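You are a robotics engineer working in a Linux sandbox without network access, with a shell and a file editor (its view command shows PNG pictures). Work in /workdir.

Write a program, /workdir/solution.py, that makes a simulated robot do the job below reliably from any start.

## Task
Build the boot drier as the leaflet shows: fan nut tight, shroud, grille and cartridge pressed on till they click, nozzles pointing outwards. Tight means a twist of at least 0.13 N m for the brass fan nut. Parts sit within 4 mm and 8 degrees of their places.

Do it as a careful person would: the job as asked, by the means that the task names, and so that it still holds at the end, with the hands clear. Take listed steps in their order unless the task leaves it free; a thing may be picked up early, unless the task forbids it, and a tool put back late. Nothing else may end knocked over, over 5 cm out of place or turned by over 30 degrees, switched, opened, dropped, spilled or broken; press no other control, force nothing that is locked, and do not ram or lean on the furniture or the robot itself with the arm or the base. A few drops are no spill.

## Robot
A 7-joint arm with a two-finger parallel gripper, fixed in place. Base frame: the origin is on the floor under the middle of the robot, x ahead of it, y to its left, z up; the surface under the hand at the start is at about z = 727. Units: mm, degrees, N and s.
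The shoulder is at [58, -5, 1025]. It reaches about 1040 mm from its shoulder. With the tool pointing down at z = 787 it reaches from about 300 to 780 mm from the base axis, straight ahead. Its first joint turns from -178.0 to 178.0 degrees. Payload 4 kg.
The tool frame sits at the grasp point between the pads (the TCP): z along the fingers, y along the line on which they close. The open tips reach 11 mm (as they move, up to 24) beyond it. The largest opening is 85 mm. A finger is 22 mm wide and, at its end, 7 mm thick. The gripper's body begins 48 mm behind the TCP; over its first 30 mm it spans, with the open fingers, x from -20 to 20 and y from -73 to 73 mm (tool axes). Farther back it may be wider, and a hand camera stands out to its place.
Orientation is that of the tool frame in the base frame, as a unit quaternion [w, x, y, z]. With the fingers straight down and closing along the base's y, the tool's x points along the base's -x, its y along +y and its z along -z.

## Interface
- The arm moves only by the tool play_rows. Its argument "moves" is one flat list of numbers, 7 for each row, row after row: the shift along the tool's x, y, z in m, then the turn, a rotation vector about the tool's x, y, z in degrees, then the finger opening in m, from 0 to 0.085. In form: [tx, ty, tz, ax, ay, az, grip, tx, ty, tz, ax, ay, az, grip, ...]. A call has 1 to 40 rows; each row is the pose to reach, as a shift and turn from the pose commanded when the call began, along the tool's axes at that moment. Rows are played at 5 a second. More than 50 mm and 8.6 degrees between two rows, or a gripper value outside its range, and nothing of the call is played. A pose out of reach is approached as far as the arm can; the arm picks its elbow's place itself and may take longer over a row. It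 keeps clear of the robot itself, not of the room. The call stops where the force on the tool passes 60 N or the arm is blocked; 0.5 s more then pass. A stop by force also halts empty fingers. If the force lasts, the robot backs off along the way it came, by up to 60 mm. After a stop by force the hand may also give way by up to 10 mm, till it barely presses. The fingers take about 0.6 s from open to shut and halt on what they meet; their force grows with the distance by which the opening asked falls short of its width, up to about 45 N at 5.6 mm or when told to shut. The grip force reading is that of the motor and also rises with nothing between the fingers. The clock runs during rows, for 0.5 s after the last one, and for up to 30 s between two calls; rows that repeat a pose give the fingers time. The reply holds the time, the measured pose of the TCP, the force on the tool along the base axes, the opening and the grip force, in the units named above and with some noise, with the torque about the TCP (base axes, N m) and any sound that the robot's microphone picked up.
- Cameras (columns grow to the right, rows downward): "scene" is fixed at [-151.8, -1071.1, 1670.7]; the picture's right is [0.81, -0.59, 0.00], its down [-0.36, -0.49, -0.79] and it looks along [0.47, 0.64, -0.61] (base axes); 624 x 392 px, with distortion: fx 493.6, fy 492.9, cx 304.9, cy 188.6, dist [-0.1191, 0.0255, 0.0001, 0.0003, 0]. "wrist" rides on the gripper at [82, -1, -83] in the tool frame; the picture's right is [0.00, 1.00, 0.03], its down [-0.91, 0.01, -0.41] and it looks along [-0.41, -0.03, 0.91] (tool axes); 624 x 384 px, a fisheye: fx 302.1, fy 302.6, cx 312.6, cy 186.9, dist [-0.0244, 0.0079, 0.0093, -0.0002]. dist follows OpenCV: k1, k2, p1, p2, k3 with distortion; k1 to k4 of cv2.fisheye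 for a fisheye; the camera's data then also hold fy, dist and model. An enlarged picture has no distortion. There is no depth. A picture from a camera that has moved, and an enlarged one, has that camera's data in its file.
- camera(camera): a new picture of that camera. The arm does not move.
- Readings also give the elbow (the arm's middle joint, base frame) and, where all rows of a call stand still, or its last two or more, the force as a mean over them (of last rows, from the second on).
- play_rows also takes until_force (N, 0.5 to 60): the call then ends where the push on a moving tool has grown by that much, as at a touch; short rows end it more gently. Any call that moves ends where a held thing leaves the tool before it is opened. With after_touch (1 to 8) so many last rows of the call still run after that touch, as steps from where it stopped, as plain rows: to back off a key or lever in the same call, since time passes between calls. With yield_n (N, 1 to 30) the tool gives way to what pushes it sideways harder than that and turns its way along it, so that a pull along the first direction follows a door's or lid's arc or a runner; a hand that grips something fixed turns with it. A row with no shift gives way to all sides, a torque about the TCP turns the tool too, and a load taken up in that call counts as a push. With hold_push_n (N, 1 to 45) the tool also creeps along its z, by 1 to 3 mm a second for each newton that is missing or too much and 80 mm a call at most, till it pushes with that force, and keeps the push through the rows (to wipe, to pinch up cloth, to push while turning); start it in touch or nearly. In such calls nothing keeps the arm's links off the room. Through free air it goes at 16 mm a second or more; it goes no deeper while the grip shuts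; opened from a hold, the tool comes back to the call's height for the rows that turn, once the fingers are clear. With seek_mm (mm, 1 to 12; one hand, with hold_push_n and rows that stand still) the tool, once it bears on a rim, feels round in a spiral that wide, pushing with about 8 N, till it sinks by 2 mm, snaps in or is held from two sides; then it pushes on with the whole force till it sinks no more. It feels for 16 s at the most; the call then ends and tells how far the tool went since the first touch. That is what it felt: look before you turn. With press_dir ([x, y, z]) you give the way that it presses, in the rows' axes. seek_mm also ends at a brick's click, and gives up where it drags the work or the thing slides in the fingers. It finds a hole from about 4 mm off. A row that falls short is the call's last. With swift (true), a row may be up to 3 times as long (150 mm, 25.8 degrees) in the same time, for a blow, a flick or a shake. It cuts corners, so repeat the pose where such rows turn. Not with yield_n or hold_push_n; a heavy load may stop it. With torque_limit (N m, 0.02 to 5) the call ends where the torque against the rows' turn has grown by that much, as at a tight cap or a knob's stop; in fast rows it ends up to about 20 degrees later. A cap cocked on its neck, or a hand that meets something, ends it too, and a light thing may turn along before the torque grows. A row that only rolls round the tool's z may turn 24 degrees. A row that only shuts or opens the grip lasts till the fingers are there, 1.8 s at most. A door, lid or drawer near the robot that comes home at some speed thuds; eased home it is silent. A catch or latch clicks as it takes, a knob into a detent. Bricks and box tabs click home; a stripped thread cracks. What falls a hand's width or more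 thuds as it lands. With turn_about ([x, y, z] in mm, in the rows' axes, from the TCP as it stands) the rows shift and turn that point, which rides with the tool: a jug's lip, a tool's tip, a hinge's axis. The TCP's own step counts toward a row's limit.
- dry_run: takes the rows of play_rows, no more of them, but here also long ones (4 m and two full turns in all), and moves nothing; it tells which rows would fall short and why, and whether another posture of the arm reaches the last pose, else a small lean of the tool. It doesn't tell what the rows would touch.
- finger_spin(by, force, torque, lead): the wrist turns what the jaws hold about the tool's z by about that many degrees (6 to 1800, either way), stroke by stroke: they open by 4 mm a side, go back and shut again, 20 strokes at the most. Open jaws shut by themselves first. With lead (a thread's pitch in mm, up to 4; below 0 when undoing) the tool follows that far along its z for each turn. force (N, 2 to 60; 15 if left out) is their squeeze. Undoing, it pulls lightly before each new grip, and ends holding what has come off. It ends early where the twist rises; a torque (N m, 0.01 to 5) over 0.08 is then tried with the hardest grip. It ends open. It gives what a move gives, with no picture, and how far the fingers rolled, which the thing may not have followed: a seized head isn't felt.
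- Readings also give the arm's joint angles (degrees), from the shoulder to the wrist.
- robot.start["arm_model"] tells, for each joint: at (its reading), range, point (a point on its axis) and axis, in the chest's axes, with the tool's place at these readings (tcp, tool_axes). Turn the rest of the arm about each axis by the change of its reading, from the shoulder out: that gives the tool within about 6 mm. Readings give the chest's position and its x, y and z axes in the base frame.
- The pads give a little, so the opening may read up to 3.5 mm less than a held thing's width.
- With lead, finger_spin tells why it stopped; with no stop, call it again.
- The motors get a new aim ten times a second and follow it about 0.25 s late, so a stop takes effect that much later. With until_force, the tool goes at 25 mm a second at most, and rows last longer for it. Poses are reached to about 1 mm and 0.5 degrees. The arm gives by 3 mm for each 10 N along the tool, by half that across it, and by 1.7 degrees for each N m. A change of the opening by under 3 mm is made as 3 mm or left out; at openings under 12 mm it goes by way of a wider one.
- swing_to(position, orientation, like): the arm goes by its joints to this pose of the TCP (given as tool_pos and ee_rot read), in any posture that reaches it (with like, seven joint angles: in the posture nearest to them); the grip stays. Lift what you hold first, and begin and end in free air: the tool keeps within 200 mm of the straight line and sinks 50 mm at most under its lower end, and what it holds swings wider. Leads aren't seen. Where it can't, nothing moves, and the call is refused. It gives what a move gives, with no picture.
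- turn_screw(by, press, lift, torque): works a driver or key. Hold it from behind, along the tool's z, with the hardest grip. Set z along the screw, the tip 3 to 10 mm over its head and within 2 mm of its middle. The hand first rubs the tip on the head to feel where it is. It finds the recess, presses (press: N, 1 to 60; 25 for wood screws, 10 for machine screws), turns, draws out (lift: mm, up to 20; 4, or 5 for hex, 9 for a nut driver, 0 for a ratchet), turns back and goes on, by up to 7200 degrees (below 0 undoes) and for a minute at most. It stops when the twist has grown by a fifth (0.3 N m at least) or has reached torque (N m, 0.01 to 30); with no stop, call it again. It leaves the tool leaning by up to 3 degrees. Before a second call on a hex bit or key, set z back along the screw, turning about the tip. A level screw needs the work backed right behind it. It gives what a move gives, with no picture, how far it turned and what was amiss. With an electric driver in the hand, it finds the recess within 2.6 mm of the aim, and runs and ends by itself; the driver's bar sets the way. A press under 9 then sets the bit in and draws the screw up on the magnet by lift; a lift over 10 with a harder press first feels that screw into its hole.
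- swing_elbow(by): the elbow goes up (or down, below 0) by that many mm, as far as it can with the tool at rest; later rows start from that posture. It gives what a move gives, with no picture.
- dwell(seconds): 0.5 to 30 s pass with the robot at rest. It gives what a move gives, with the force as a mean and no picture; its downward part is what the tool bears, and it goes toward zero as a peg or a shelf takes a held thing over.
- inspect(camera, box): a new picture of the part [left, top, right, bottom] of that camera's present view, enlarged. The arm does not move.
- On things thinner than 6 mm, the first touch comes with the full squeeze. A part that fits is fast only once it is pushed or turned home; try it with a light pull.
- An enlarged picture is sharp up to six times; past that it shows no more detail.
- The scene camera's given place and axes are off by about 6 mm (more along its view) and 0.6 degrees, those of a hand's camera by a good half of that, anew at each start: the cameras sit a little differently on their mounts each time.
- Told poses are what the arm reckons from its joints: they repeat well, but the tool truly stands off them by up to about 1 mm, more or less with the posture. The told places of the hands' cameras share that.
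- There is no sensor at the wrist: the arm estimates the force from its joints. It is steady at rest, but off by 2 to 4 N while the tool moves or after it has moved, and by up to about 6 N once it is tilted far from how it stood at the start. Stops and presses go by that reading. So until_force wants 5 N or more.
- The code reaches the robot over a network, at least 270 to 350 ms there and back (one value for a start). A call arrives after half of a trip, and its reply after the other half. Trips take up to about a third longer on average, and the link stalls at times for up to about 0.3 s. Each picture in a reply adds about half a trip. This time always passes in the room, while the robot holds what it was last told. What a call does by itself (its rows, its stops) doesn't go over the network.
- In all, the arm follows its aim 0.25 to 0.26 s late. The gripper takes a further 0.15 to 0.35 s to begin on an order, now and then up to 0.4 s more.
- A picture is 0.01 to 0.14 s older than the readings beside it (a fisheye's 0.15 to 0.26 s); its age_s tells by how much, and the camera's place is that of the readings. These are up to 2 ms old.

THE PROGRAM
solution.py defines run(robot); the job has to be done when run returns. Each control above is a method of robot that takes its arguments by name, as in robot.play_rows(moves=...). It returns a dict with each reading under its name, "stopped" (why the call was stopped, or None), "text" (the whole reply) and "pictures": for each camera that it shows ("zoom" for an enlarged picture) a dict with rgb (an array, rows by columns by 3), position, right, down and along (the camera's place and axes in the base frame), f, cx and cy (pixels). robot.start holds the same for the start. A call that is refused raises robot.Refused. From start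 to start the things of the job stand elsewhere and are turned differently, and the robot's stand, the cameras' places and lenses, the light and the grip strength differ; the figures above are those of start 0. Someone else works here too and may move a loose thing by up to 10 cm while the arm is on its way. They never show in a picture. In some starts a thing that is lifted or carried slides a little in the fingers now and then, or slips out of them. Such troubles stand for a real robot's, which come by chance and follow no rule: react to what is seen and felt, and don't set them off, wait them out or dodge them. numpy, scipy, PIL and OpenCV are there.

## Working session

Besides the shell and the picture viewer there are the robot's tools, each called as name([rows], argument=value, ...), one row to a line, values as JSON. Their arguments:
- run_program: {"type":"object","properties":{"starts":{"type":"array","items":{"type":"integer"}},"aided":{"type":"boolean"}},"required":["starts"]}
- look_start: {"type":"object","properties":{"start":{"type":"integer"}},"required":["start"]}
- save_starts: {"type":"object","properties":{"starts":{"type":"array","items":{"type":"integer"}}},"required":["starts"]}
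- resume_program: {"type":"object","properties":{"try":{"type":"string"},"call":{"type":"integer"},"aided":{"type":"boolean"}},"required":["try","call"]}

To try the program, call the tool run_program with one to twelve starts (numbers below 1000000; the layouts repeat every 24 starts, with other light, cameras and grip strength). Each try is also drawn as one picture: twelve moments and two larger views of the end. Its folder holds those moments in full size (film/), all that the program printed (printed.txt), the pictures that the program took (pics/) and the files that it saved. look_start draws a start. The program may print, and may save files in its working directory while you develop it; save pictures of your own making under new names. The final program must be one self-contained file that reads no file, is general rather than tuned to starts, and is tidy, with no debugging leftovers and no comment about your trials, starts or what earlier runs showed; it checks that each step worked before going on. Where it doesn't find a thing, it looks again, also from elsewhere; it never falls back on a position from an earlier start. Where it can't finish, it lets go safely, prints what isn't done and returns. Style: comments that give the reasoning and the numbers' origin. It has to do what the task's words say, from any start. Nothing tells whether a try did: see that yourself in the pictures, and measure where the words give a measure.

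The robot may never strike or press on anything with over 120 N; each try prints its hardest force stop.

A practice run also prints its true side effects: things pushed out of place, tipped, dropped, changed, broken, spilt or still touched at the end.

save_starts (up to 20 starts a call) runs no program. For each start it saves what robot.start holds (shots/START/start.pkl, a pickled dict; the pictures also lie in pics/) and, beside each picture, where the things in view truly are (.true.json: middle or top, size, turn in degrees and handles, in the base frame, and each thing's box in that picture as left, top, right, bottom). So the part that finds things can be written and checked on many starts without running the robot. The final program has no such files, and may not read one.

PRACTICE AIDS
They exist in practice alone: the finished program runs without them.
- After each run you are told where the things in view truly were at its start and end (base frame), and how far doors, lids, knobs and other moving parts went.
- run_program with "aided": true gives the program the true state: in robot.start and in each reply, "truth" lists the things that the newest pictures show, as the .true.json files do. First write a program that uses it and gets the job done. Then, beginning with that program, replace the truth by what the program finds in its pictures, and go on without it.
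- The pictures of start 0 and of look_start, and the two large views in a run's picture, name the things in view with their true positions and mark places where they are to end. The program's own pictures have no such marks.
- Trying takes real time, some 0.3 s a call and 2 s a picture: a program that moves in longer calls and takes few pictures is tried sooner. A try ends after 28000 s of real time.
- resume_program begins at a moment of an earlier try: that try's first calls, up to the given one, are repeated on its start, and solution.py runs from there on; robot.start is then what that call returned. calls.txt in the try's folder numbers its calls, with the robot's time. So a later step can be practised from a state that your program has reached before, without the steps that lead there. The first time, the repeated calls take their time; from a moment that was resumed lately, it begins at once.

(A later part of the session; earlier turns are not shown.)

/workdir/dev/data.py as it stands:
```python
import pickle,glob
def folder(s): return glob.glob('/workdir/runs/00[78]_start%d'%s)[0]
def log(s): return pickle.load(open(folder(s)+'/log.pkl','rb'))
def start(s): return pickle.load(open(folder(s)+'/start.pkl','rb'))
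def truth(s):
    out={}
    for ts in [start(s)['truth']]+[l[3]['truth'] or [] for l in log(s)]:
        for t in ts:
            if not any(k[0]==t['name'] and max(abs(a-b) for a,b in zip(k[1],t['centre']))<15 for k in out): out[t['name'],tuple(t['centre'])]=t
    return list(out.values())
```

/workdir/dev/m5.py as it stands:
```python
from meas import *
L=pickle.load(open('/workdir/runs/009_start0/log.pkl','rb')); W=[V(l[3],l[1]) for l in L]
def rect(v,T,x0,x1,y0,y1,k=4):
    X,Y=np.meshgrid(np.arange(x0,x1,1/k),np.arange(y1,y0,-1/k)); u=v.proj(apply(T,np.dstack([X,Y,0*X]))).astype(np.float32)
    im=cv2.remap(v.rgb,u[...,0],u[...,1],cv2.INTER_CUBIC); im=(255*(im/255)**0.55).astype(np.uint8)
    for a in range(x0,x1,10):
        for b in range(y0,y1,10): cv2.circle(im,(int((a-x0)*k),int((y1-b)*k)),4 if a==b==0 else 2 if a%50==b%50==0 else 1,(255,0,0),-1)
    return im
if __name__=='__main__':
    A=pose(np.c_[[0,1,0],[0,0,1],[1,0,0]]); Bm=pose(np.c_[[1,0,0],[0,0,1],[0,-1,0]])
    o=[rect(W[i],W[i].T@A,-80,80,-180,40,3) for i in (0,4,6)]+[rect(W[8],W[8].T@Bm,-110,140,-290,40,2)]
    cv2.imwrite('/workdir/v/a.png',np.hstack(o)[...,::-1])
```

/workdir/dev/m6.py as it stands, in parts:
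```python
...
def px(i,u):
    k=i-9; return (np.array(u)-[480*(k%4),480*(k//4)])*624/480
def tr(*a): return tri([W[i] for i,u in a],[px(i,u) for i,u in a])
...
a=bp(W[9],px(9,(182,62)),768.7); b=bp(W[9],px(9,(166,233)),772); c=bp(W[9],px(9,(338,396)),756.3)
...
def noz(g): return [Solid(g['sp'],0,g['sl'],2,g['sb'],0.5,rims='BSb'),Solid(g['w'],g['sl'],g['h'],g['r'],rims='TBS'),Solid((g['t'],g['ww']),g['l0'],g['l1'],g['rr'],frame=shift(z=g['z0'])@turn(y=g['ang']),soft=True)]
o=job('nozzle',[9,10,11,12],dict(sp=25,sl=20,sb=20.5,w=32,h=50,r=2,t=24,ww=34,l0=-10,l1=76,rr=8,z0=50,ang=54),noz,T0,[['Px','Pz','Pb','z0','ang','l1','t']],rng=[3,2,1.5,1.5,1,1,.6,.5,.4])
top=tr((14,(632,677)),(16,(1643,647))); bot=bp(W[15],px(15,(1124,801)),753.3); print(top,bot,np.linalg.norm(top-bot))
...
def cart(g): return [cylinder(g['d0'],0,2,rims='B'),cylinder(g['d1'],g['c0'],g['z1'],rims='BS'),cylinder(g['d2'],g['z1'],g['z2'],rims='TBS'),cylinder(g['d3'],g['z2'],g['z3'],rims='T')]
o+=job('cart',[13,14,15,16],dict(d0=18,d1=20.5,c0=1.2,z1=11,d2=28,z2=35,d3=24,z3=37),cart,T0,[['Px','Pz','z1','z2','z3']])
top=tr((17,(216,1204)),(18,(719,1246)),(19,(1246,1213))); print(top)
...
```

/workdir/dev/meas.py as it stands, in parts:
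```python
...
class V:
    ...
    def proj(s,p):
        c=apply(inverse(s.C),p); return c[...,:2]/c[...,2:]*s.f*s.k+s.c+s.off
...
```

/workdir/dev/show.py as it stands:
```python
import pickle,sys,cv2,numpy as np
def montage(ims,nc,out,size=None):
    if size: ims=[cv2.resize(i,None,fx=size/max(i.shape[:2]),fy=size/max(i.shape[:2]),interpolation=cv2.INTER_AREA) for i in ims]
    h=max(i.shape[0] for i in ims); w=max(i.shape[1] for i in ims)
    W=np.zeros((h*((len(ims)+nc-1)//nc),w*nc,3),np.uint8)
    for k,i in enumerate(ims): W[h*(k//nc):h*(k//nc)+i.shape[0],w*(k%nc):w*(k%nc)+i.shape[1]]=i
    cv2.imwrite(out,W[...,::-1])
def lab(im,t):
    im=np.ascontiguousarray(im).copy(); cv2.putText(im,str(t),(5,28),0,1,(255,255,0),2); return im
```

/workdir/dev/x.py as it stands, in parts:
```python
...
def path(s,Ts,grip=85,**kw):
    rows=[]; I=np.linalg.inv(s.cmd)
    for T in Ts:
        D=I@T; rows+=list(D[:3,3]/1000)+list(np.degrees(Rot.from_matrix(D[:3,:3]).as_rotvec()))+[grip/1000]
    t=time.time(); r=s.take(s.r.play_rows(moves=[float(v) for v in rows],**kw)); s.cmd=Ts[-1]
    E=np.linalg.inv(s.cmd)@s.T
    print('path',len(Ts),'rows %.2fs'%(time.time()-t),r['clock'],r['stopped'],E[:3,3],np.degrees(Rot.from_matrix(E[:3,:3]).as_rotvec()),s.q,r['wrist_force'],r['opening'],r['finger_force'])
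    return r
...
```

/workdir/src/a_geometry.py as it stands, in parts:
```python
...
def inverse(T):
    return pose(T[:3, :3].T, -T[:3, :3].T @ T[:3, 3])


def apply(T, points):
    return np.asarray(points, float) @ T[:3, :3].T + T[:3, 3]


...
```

View /workdir/v/a.png

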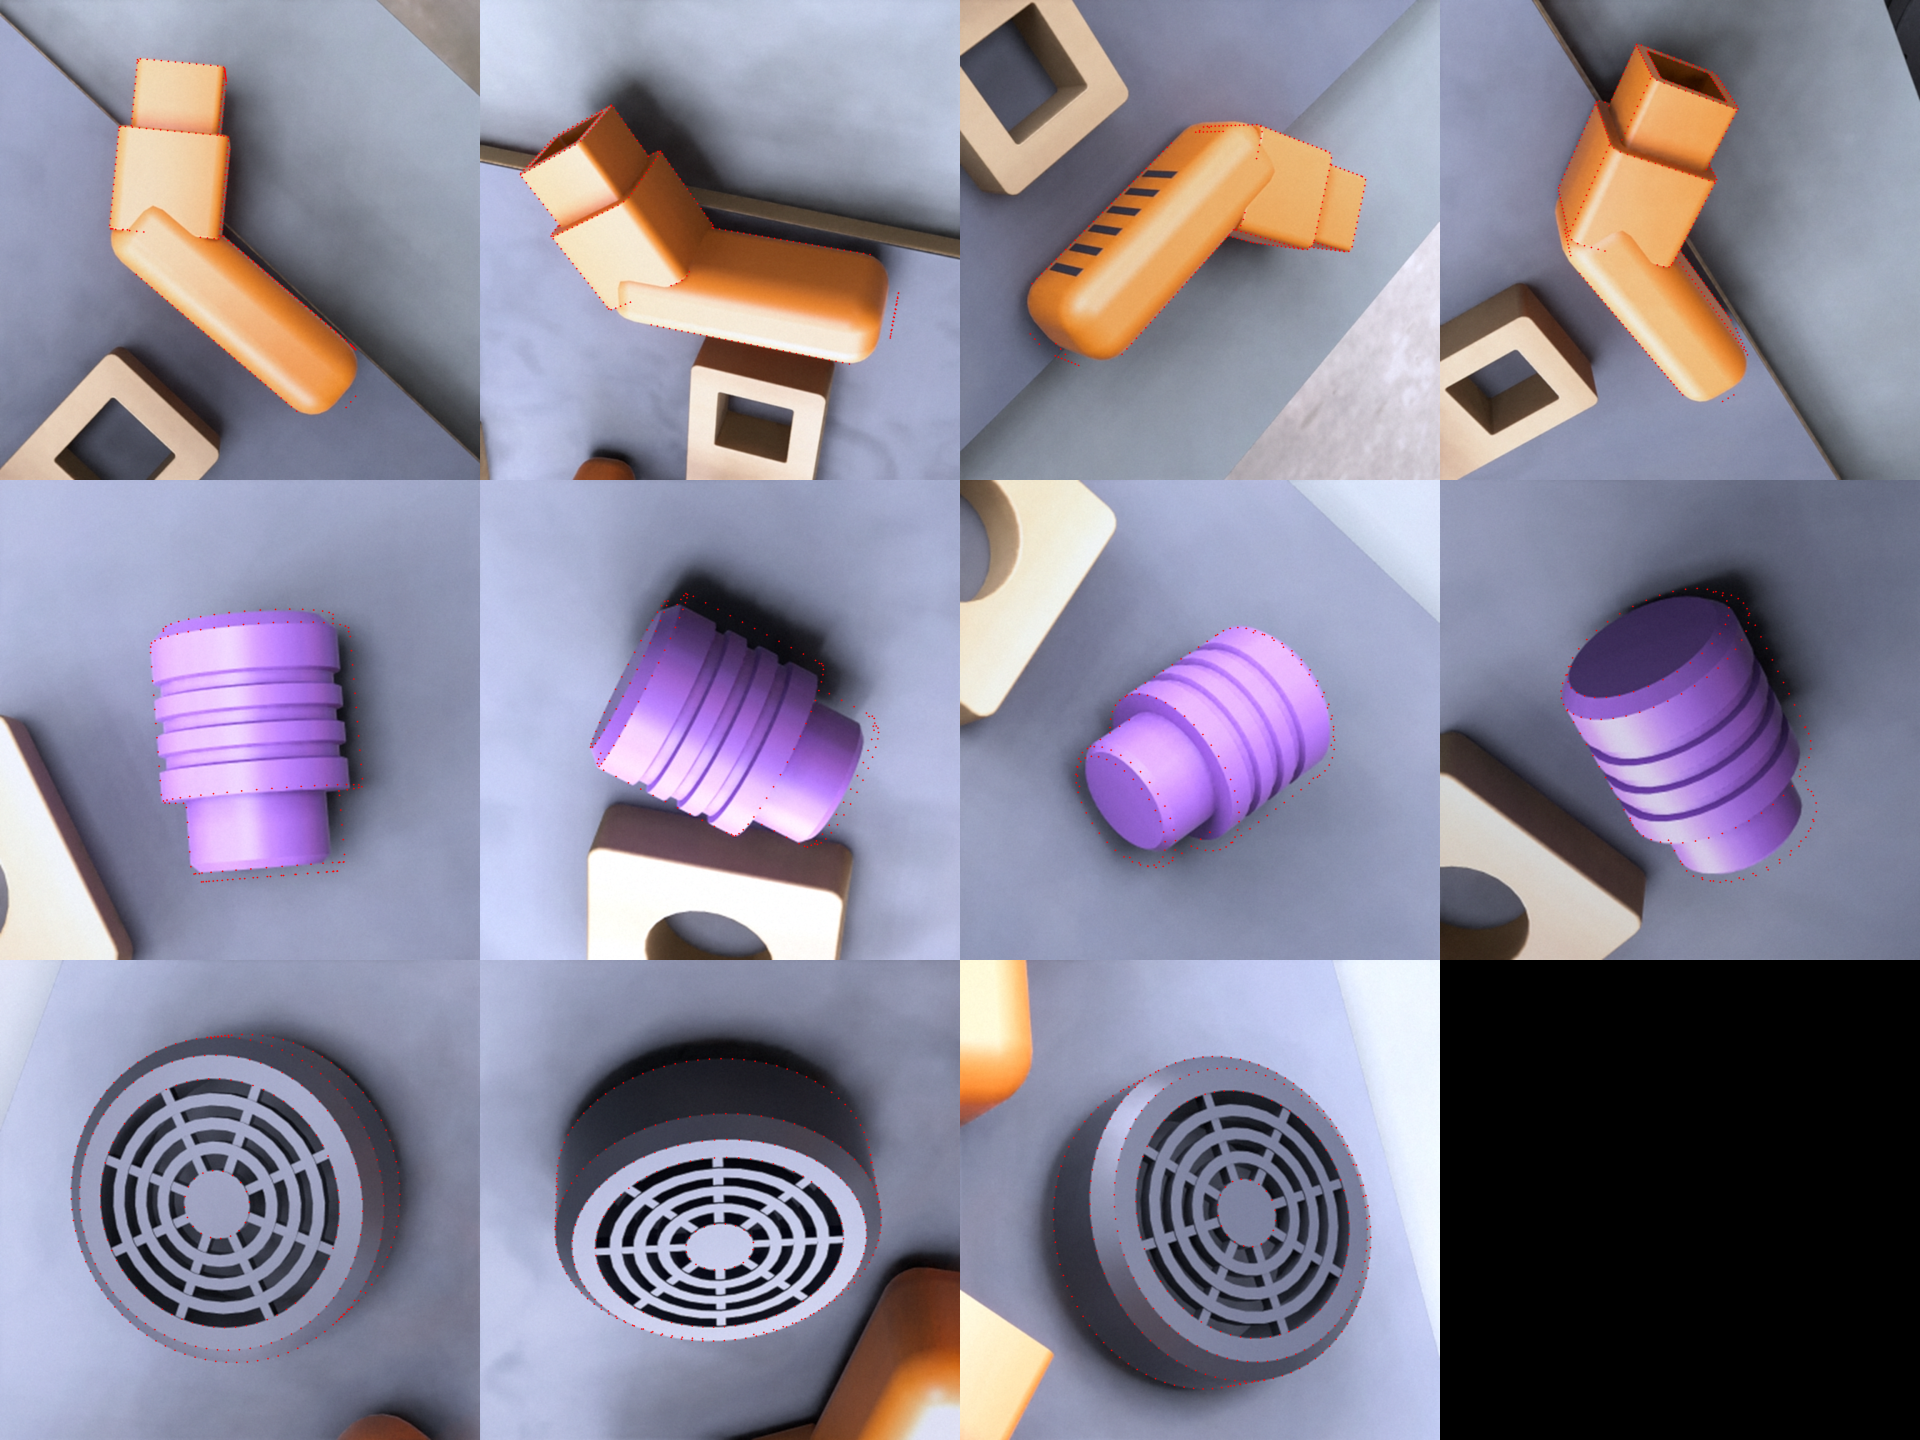

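```bash
cd /workdir/dev && sed -i "s/dict(sp=25,sl=20,sb=20.5,w=32,h=50,r=2,t=24,ww=34,l0=-10,l1=76,rr=8,z0=50,ang=54),noz,T0,\[\['Px','Pz','Pb','z0','ang','l1','t'\]\],rng=\[3,2,/dict(sp=25.4,sl=20,sb=20,w=32,h=50,r=3,t=24,ww=34,l0=-13,l1=69,rr=8,z0=52.5,ang=55),noz,T0@shift(-.3,0,.6)@turn(y=-.4),[['l1','l0']],rng=[/; s/dict(d0=18,d1=20.5,c0=1.2,z1=11,d2=28,z2=35,d3=24,z3=37),cart,T0,\[\['Px','Pz','z1','z2','z3'\]\]/dict(d0=17.5,d1=20.2,c0=1.2,z1=10,d2=26,z2=32,d3=22,z3=34),cart,T0,[],rng=[1,1,.6,.6,.4,.4,.3]/" m6.py && cat >> m6.py <<'E'
for i,us in ((9,[(120,347),(219,442),(113,397),(173,452),(56,455)]),(10,[(692,364),(826,389),(716,393),(794,409),(786,464),(713,448)]),(11,[(1010,195),(1130,95),(1018,148),(1088,90),(1031,2)]),(12,[(1520,350),(1547,395),(1472,436),(1445,389),(1597,405),(1538,316)])):
    print(i,[bp(W[i],px(i,u),757.3) for u in us])
print('hole corner',tr((9,(113,397)),(10,(716,393)),(12,(1520,350)),(11,(1088,90))),tr((9,(173,452)),(10,(794,409)),(12,(1547,395)),(11,(1018,148))))
print('block',tr((14,(590,848)),(16,(1446,790))),tr((14,(842,897)),(15,(1118,520)),(13,(131,955))))
montage([o[i] for i in (0,1,2,3,4,5,6,7)],4,'../v/a.png',480)
E
python3 m6.py; python3 - <<'E'
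import sys; sys.path.insert(0,'/workdir/dev')
from data import *
for t in truth(24):
    print({k:v for k,v in t.items() if k not in ('box',)})
E
```

```text
[ 313.21 -496.29  768.7 ] [ 354.07 -467.68  772.  ] [ 359.24 -396.64  756.3 ]
[[ 55.22   0.    94.87]
 [-13.07   0.    59.85]
 [ 42.48   0.    99.67]
 [ 19.63   0.    48.7 ]
 [ 57.63   0.    80.57]
 [-17.61   0.    53.51]]
== nozzle
scan l1=68.50, l0=-15.75
n 902 med 0.032
sp=25.53(0.07), sl=20.31(0.06), sb=19.77(0.21), w=31.89(0.11), h=49.88(0.11), r=3.22(0.25), t=25.10(0.10), ww=34.35(0.63), l0=-15.35(0.37), l1=68.79(0.14), rr=9.26(0.51), z0=52.56(0.11), ang=54.96(0.12), Px=-0.02(0.16), Py=0.29(0.29), Pz=-0.20(0.16), Pa=0.06(0.09), Pb=0.01(0.08), Pc=0.14(0.13)
[ 427.64 -590.89  751.14] [ 442.17 -560.57  753.3 ] 33.68806498271107
== cart
n 537 med 0.024
d0=16.93(0.15), d1=19.45(0.09), c0=1.23(0.06), z1=10.01(0.06), d2=26.06(0.07), z2=32.08(0.07), d3=22.03(0.15), z3=34.10(0.07), Px=0.19(0.17), Py=0.86(0.31), Pz=0.37(0.16), Pa=3.55(0.15), Pb=-0.19(0.11), Pc=-0.00(1.00)
[ 573.45 -586.86  761.95]
== grille
scan d=58.25, z0=-16.75, z1=-2.75, dt=52.00, b=44.00, z0=-16.75
n 913 med 0.020
d=58.03(0.10), z0=-17.08(0.10), z1=-3.03(0.06), dt=52.04(0.10), b=43.87(0.09), hub=12.00(0.09), Px=0.02(0.22), Py=0.19(0.21), Pz=0.35(0.38), Pa=-0.06(0.09), Pb=0.06(0.10), Pc=0.00(0.93)
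9 [array([ 390.46, -457.07,  757.3 ]), array([ 393.23, -415.48,  757.3 ]), array([ 403.47, -448.93,  757.3 ]), array([ 404.55, -424.22,  757.3 ]), array([ 428.14, -450.86,  757.3 ])]
10 [array([ 393.02, -458.21,  757.3 ]), array([ 392.32, -412.53,  757.3 ]), array([ 404.21, -449.78,  757.3 ]), array([ 404.21, -422.55,  757.3 ]), array([ 431.76, -424.03,  757.3 ]), array([ 431.77, -450.89,  757.3 ])]
11 [array([ 396.44, -412.67,  757.3 ]), array([ 393.43, -458.22,  757.3 ]), array([ 404.12, -422.41,  757.3 ]), array([ 402.71, -448.52,  757.3 ]), array([ 430.  , -449.98,  757.3 ])]
12 [array([ 402.68, -447.88,  757.3 ]), array([ 407.15, -426.6 ,  757.3 ]), array([ 435.95, -428.18,  757.3 ]), array([ 429.62, -450.22,  757.3 ]), array([ 397.2 , -411.61,  757.3 ]), array([ 390.7, -455.3,  757.3])]
hole corner [ 402.84 -448.77  758.28] [ 405.62 -423.72  755.67]
block [ 462.5  -598.02  753.24] [ 463.45 -567.66  765.7 ]
{'name': 'boot drier base', 'centre': [602.0, -201.0, 787.0], 'size': [310.0, 170.0, 96.0], 'yaw': -95.0, 'tilt': 0, 'foot_top_z': [739.0, 835.0]}
{'name': 'grey drip dish', 'centre': [500.0, 166.0, 747.0], 'size': [84.0, 58.0, 16.0], 'yaw': -141.0, 'tilt': 0, 'foot_top_z': [739.0, 755.0]}
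{'name': 'long white duct', 'centre': [759.0, 22.0, 785.0], 'size': [32.0, 32.0, 116.0], 'yaw': 178.0, 'tilt': 0, 'foot_top_z': [727.0, 843.0]}
{'name': 'short yellow duct', 'centre': [537.0, 355.0, 743.0], 'size': [32.0, 32.0, 72.0], 'yaw': 75.0, 'tilt': 90, 'foot_top_z': [727.0, 759.0]}
{'name': 'orange nozzle', 'centre': [649.0, -565.0, 756.0], 'size': [83.0, 34.0, 102.0], 'yaw': -159.0, 'tilt': 90, 'foot_top_z': [739.0, 773.0]}
{'name': 'grey drip dish', 'centre': [516.0, 15.0, 747.0], 'size': [84.0, 58.0, 16.0], 'yaw': -136.0, 'tilt': 0, 'foot_top_z': [739.0, 755.0]}
{'name': 'long white duct', 'centre': [671.0, 111.0, 797.0], 'size': [32.0, 32.0, 116.0], 'yaw': 87.0, 'tilt': 0, 'foot_top_z': [739.0, 855.0]}
{'name': 'short yellow duct', 'centre': [609.0, 236.0, 775.0], 'size': [32.0, 32.0, 72.0], 'yaw': -38.0, 'tilt': 0, 'foot_top_z': [739.0, 811.0]}
{'name': 'orange nozzle', 'centre': [519.0, -508.0, 756.0], 'size': [83.0, 34.0, 102.0], 'yaw': -138.0, 'tilt': 90, 'foot_top_z': [739.0, 773.0]}
{'name': 'grey drip dish', 'centre': [373.0, 225.0, 746.0], 'size': [84.0, 58.0, 16.0], 'yaw': -131.0, 'tilt': 14, 'foot_top_z': [726.0, 766.0]}
{'name': 'long white duct', 'centre': [598.0, 45.0, 797.0], 'size': [32.0, 32.0, 116.0], 'yaw': 87.0, 'tilt': 0, 'foot_top_z': [739.0, 855.0]}
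{'name': 'orange nozzle', 'centre': [491.0, -465.0, 789.0], 'size': [83.0, 34.0, 102.0], 'yaw': -93.0, 'tilt': 3, 'foot_top_z': [736.0, 843.0]}
{'name': 'grey drip dish', 'centre': [378.0, 80.0, 747.0], 'size': [84.0, 58.0, 16.0], 'yaw': 64.0, 'tilt': 0, 'foot_top_z': [739.0, 755.0]}
{'name': 'long white duct', 'centre': [601.0, 115.0, 797.0], 'size': [32.0, 32.0, 116.0], 'yaw': 87.0, 'tilt': 0, 'foot_top_z': [739.0, 855.0]}
{'name': 'orange nozzle', 'centre': [344.0, -449.0, 756.0], 'size': [83.0, 34.0, 102.0], 'yaw': 125.0, 'tilt': 90, 'foot_top_z': [739.0, 773.0]}
{'name': 'black fan rotor', 'centre': [409.0, -133.0, 752.0], 'size': [48.0, 48.0, 26.0], 'yaw': -113.0, 'tilt': 0, 'foot_top_z': [739.0, 765.0]}
```

View /workdir/v/a.png

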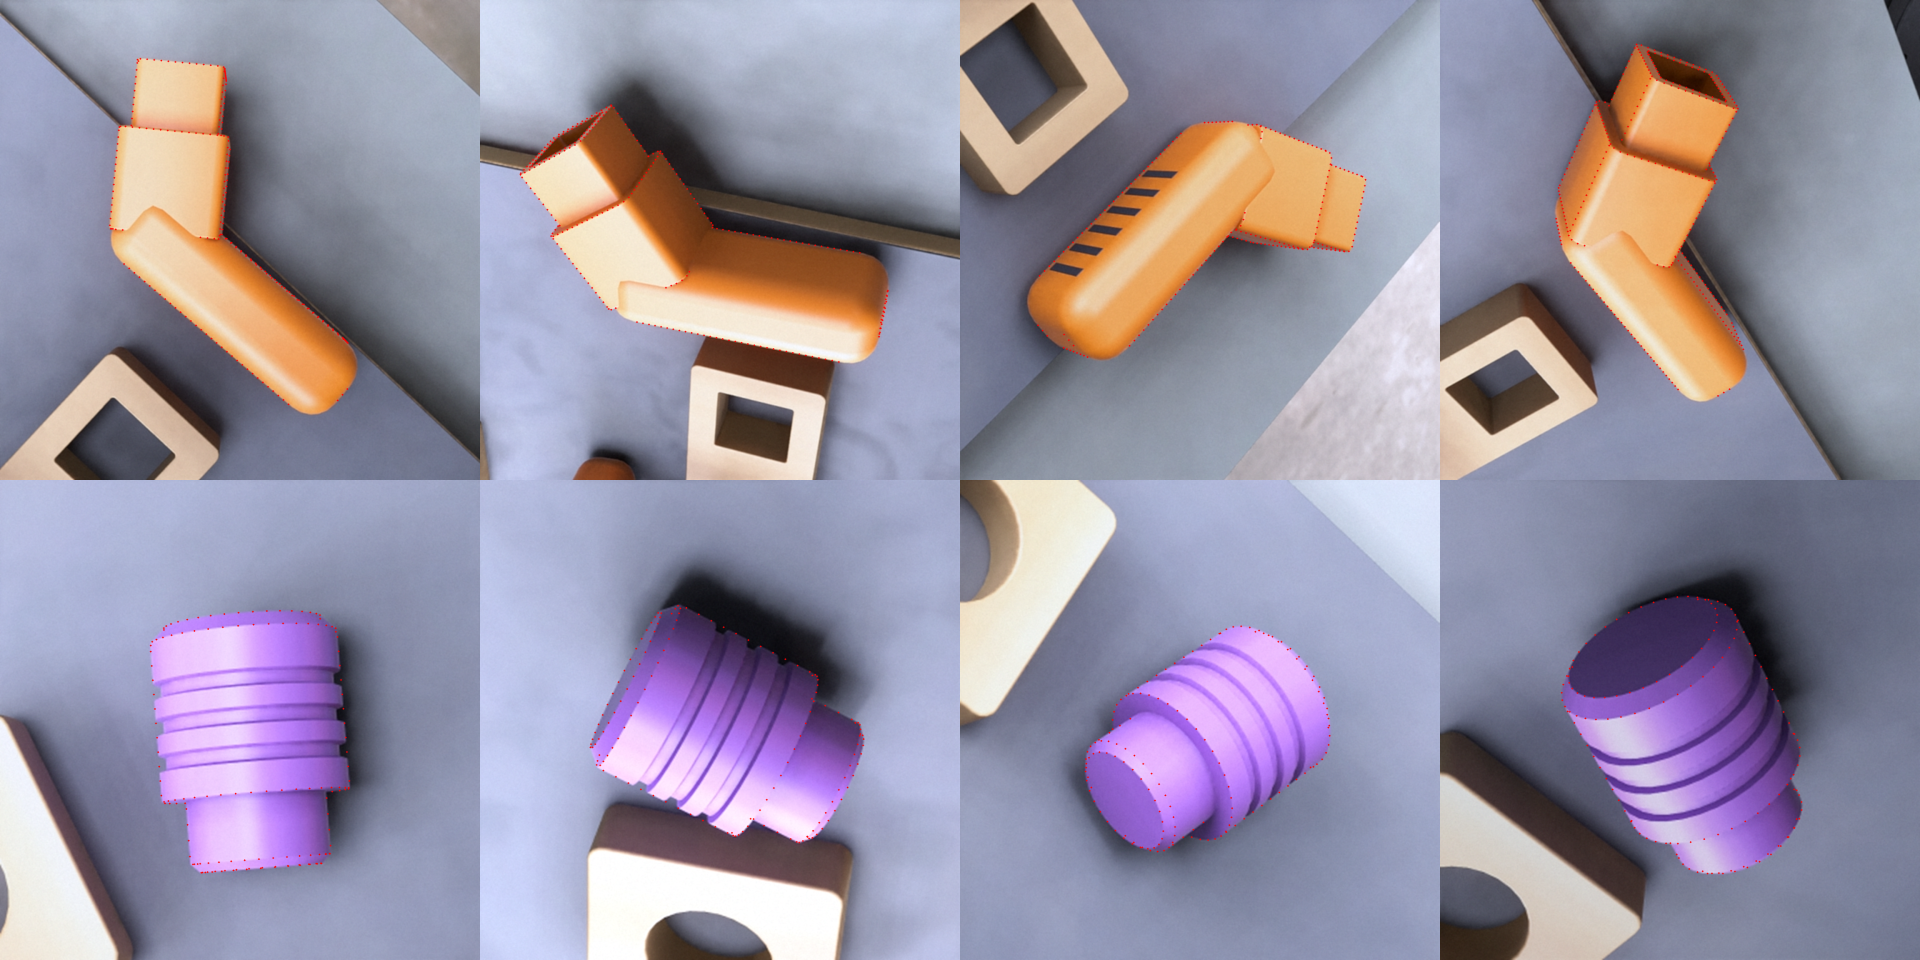

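```bash
cd /workdir
cat > /tmp/a.py <<'E'
import sys; sys.path.insert(0,'dev')
from meas import *; from data import *
def ortho(s,k=2.4):
    z=[t for t in truth(s) if 'base' in t['name']][0]['centre'][2]-48
    Y,X=np.meshgrid(np.arange(600,-700,-k),np.arange(1000,260,-k)); P=np.dstack([X,Y,0*X+z]); best=np.full(X.shape,1e9); out=np.zeros(X.shape+(3,),np.uint8)
    for l in log(s)[:5]:
        v=V(l[3]); u=v.proj(P).astype(np.float32); im=cv2.remap(cv2.GaussianBlur(v.rgb,(0,0),.7),u[...,0],u[...,1],cv2.INTER_LINEAR)
        c=apply(inverse(v.C),P); c=c[...,:2]/c[...,2:]
        d=np.linalg.norm(P-v.C[:3,3],axis=2)+1e4*((u<0)|(u>623)).any(2)+500*((c[...,1]>.17)&(abs(c[...,0])>.28))
        m=d<best; out[m]=im[m]; best[m]=d[m]
    return lab(out,s)
montage([ortho(s) for s in range(24,48)],4,'v/a.png',500)
E
python3 /tmp/a.py
```

```text
(no output)
```

View /workdir/v/a.png

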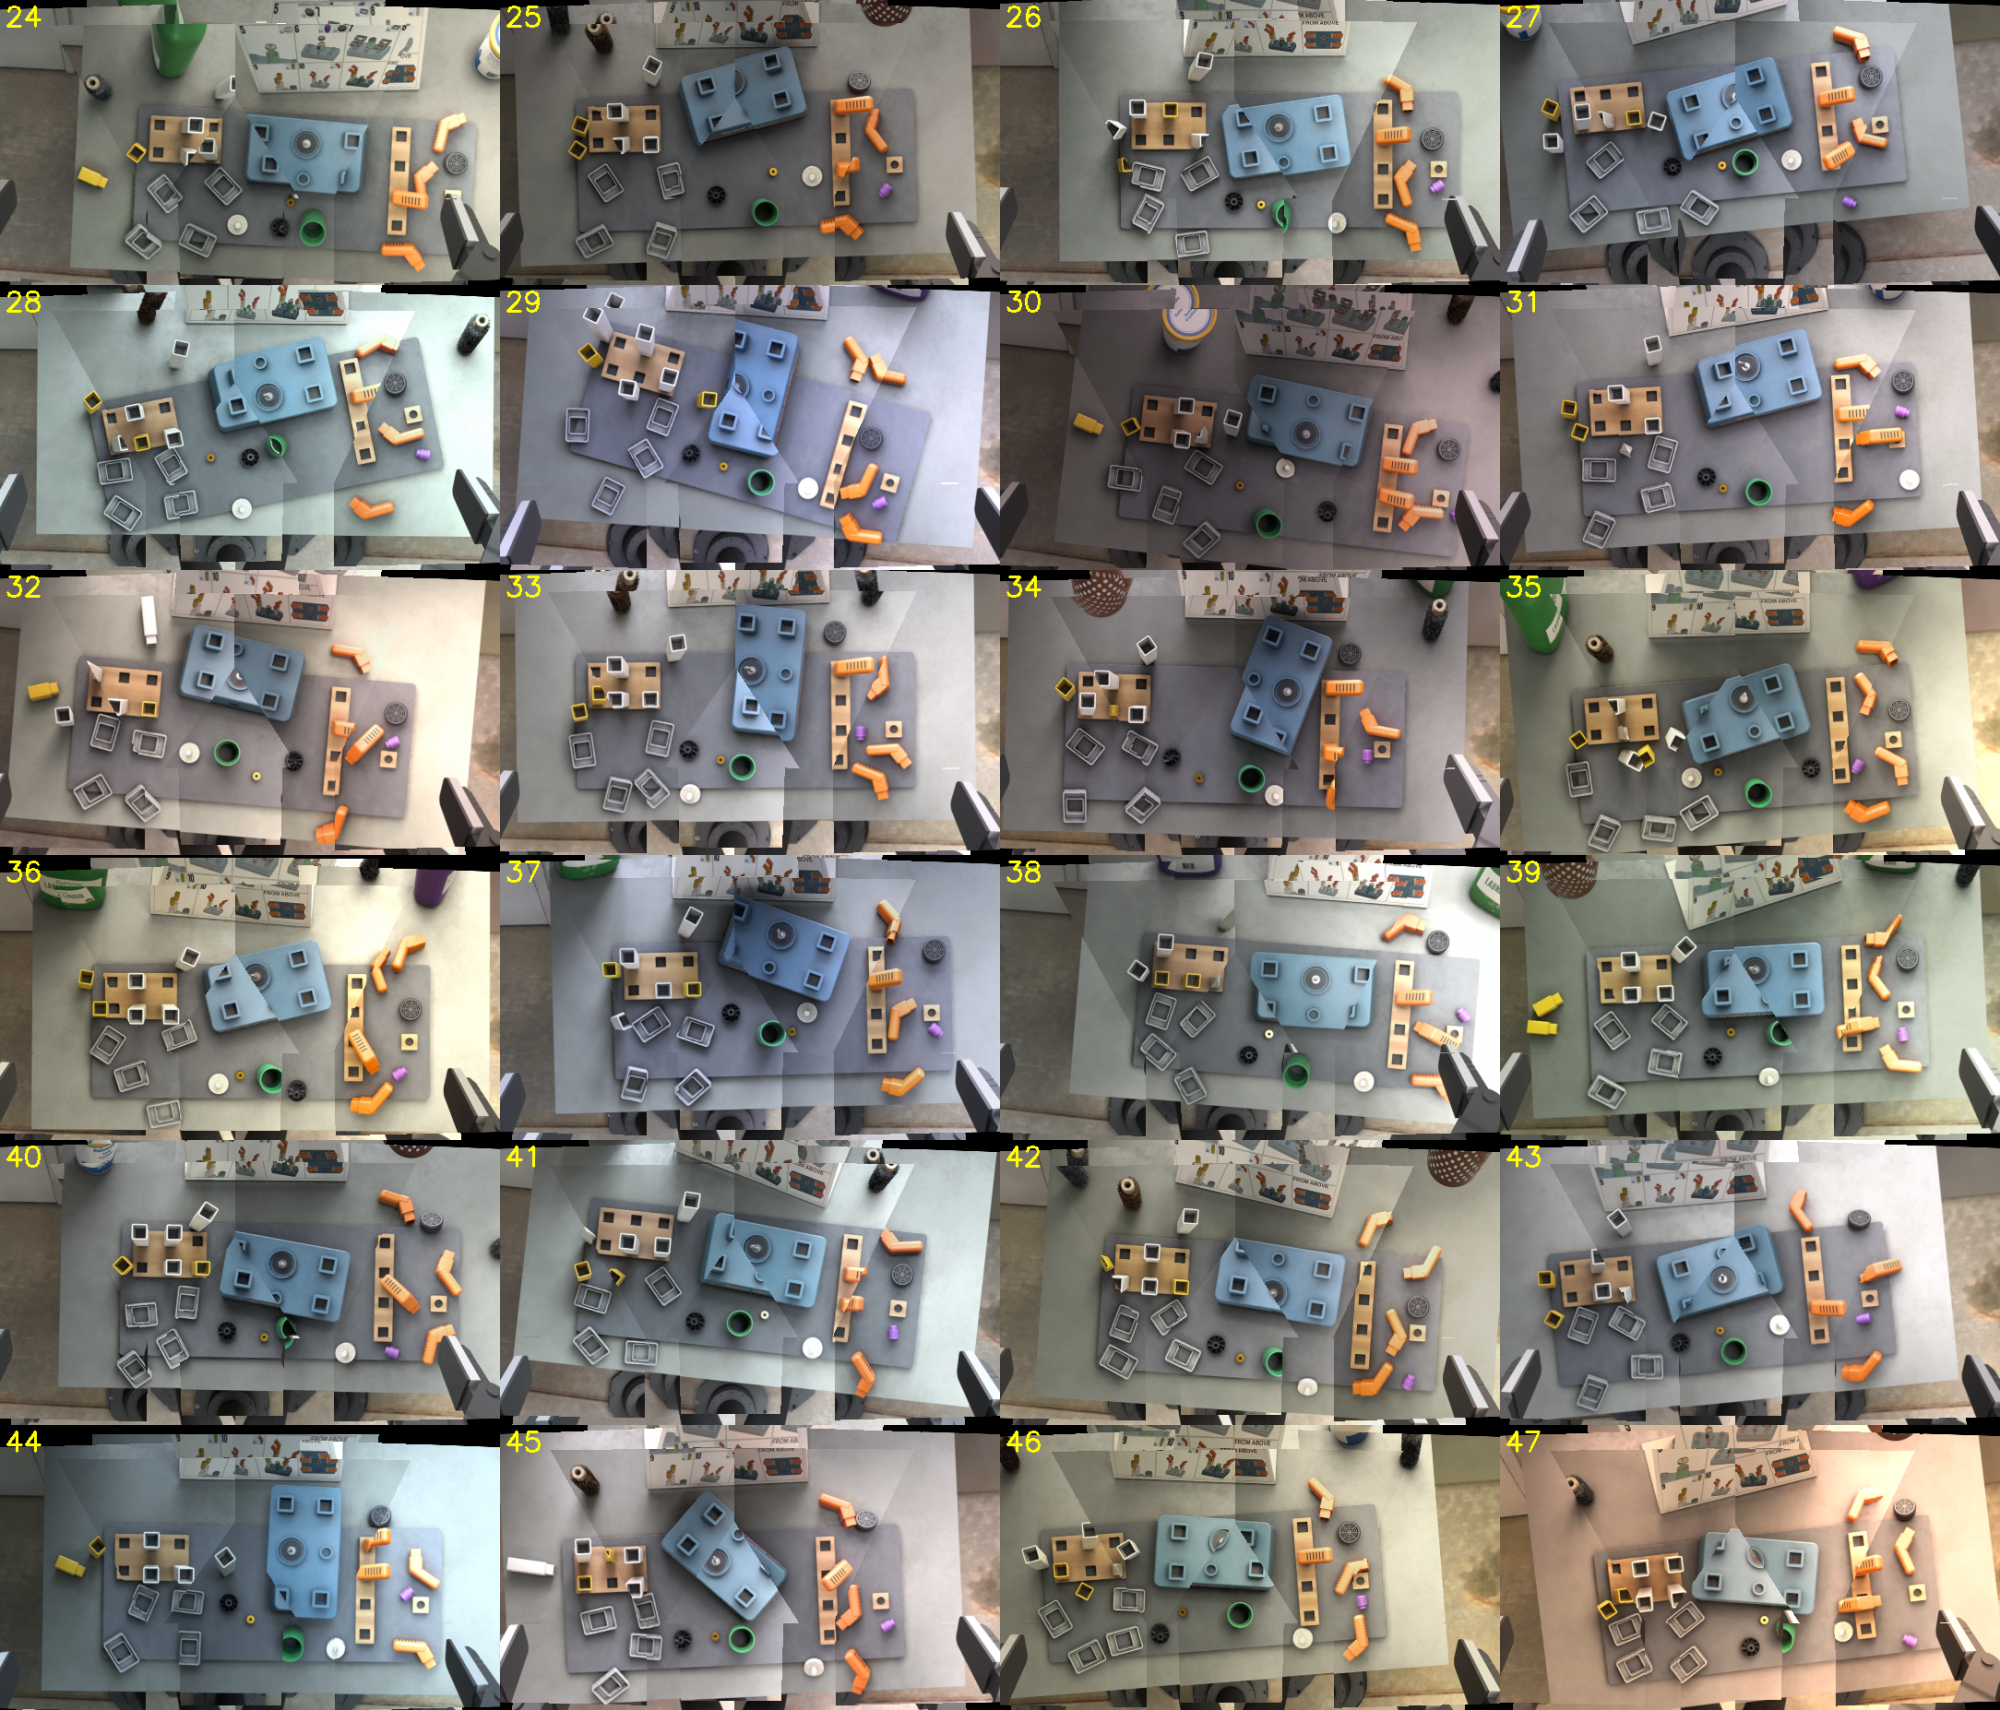

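```bash
cd /workdir/dev && python3 m5.py && cat m1.py | head -30; python3 - <<'E'
import pickle,numpy as np,cv2
from data import *
z=log(24)[0][3]; print({k:v for k,v in z.items() if k not in('rgb','truth')})
for s in range(24,48):
    im=log(s)[2][3]['rgb'].astype(np.float32); b=cv2.GaussianBlur(im,(0,0),2); r=np.abs(im-b).mean(2); g=b.mean(2)
    print(s,[round(float(np.median(r[(g>a)&(g<c)])),2) if ((g>a)&(g<c)).sum()>500 else None for a,c in((0,40),(40,80),(80,130),(130,200))],end='; ')
E
```

```text
from meas import *
import functools
L=pickle.load(open('/workdir/runs/006_start0/log.pkl','rb')); W=[V(l[3],l[1]) for l in L]
B=shift(602,-201,739)@turn(z=-95)
idx=list(range(1,19))
G=dict(sx=103,sy=44.5,so=38,si=26.2,sz=72,top=52,fy=26,ro=64.6,ri=58.6,rz=60,cy=-52,co=29.6,ci=21,cz=66,cold=18,colz=61,shd=8,shz=87,tip=96,td=6)
@functools.lru_cache(4)
def shp(t):
    g=dict(zip(G,t))
    S=[Solid((310,170),0,g['top'],16,rims='S')]
    S+=[Solid(g['so'],g['top'],g['sz'],4,g['si'],1,rims='TtSB',frame=shift(a*g['sx'],b*g['sy'])) for a in (1,-1) for b in (1,-1)]
    F=shift(0,g['fy'])
    S+=[cylinder(g['ro'],g['top'],g['rz'],g['ri'],rims='TtB',frame=F),cylinder(g['co'],g['top'],g['cz'],g['ci'],rims='TtS',frame=shift(0,g['cy']))]
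    S+=[cylinder(g['cold'],g['top'],g['colz'],rims='T',frame=F),cylinder(g['shd'],g['colz'],g['shz'],rims='TS',frame=F),cylinder(g['td'],g['shz'],g['tip'],rims='TS',frame=F)]
    return Shape(S,2.5)
def build(x):
    s=shp(tuple(x[k] for k in G)); out=[]
    for i in idx:
        v=W[i]; v.C=v.C0@six(x,'h')@six(x,'_%d'%((i-1)//3)); v.off=np.array([x['u'],x['v']]); v.k=1+np.array([x['kf']+x['ka'],x['kf']-x['ka']])/100; out.append([(s,B@six(x,'b'))])
    return out
x={**G,**z6('h'),**z6('b'),'hz':0,'hy':-3,'hx':0.5,'u':-.5,'v':-.5}; sig={'*':3,**s6('h',3,.4),**s6('b',1,.5),'bz':0.3,'u':1,'v':1}
for k in range(6): x.update(z6('_%d'%k)); sig.update(s6('_%d'%k,.5,0))
x=pickle.load(open('m1.pkl','rb')); x.update(kf=-1,ka=0,sx=104,sy=45,fy=28,cy=-52,ro=66,ri=60.2,so=38,si=26.2); sig.update(sx=0,sy=0,kf=2,ka=1,hz=5); x=bundle(build,x,sig,[W[i] for i in idx],[1,1,.6,.5,.4,.4]); print(bundle.per)
print({k:round(v,2) for k,v in x.items() if k[0]=='_' and v})
it=build(x); pickle.dump(x,open('m1.pkl','wb'))
montage([W[i].draw(it[0]) for i in (4,6,17)],3,'/workdir/v/a.png',624)
{'position': array([ 559.8, -430.3, 1240.6]), 'right': array([ 0.0032, -0.9991, -0.0437]), 'down': array([-0.9998, -0.0024, -0.0185]), 'along': array([ 0.0184,  0.0438, -0.9989]), 'f': 436.9, 'cx': 301.6, 'cy': 356.0, 'age_s': 0.205}
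24 [1.93, 1.74, 1.86, 1.93]; 25 [1.7, 1.42, 1.24, 1.39]; 26 [2.96, 2.51, 2.32, 2.17]; 27 [1.04, 1.39, 1.04, 1.07]; 28 [2.16, 2.67, 2.21, 1.84]; 29 [1.07, 2.24, 1.31, 1.15]; 30 [0.95, 0.74, 0.82, 1.34]; 31 [2.36, 2.6, 2.14, 1.83]; 32 [1.09, 1.41, 1.27, 1.0]; 33 [2.71, 1.23, 1.31, 0.89]; 34 [2.06, 1.08, 0.81, 1.02]; 35 [3.05, 0.87, 1.05, 0.88]; 36 [1.83, 2.19, 2.23, 1.72]; 37 [1.78, 0.97, 0.99, 0.83]; 38 [1.13, 1.17, 0.81, 0.89]; 39 [2.1, 1.88, 1.52, 1.44]; 40 [2.32, 2.07, 1.81, 1.67]; 41 [1.11, 1.11, 1.1, 0.95]; 42 [3.66, 1.24, 1.21, 1.12]; 43 [0.98, 1.61, 1.36, 0.98]; 44 [1.16, 1.14, 1.11, 1.08]; 45 [3.42, 1.43, 1.66, 1.24]; 46 [1.51, 2.0, 1.77, 1.43]; 47 [1.91, 1.18, 1.84, 0.91]; 
```

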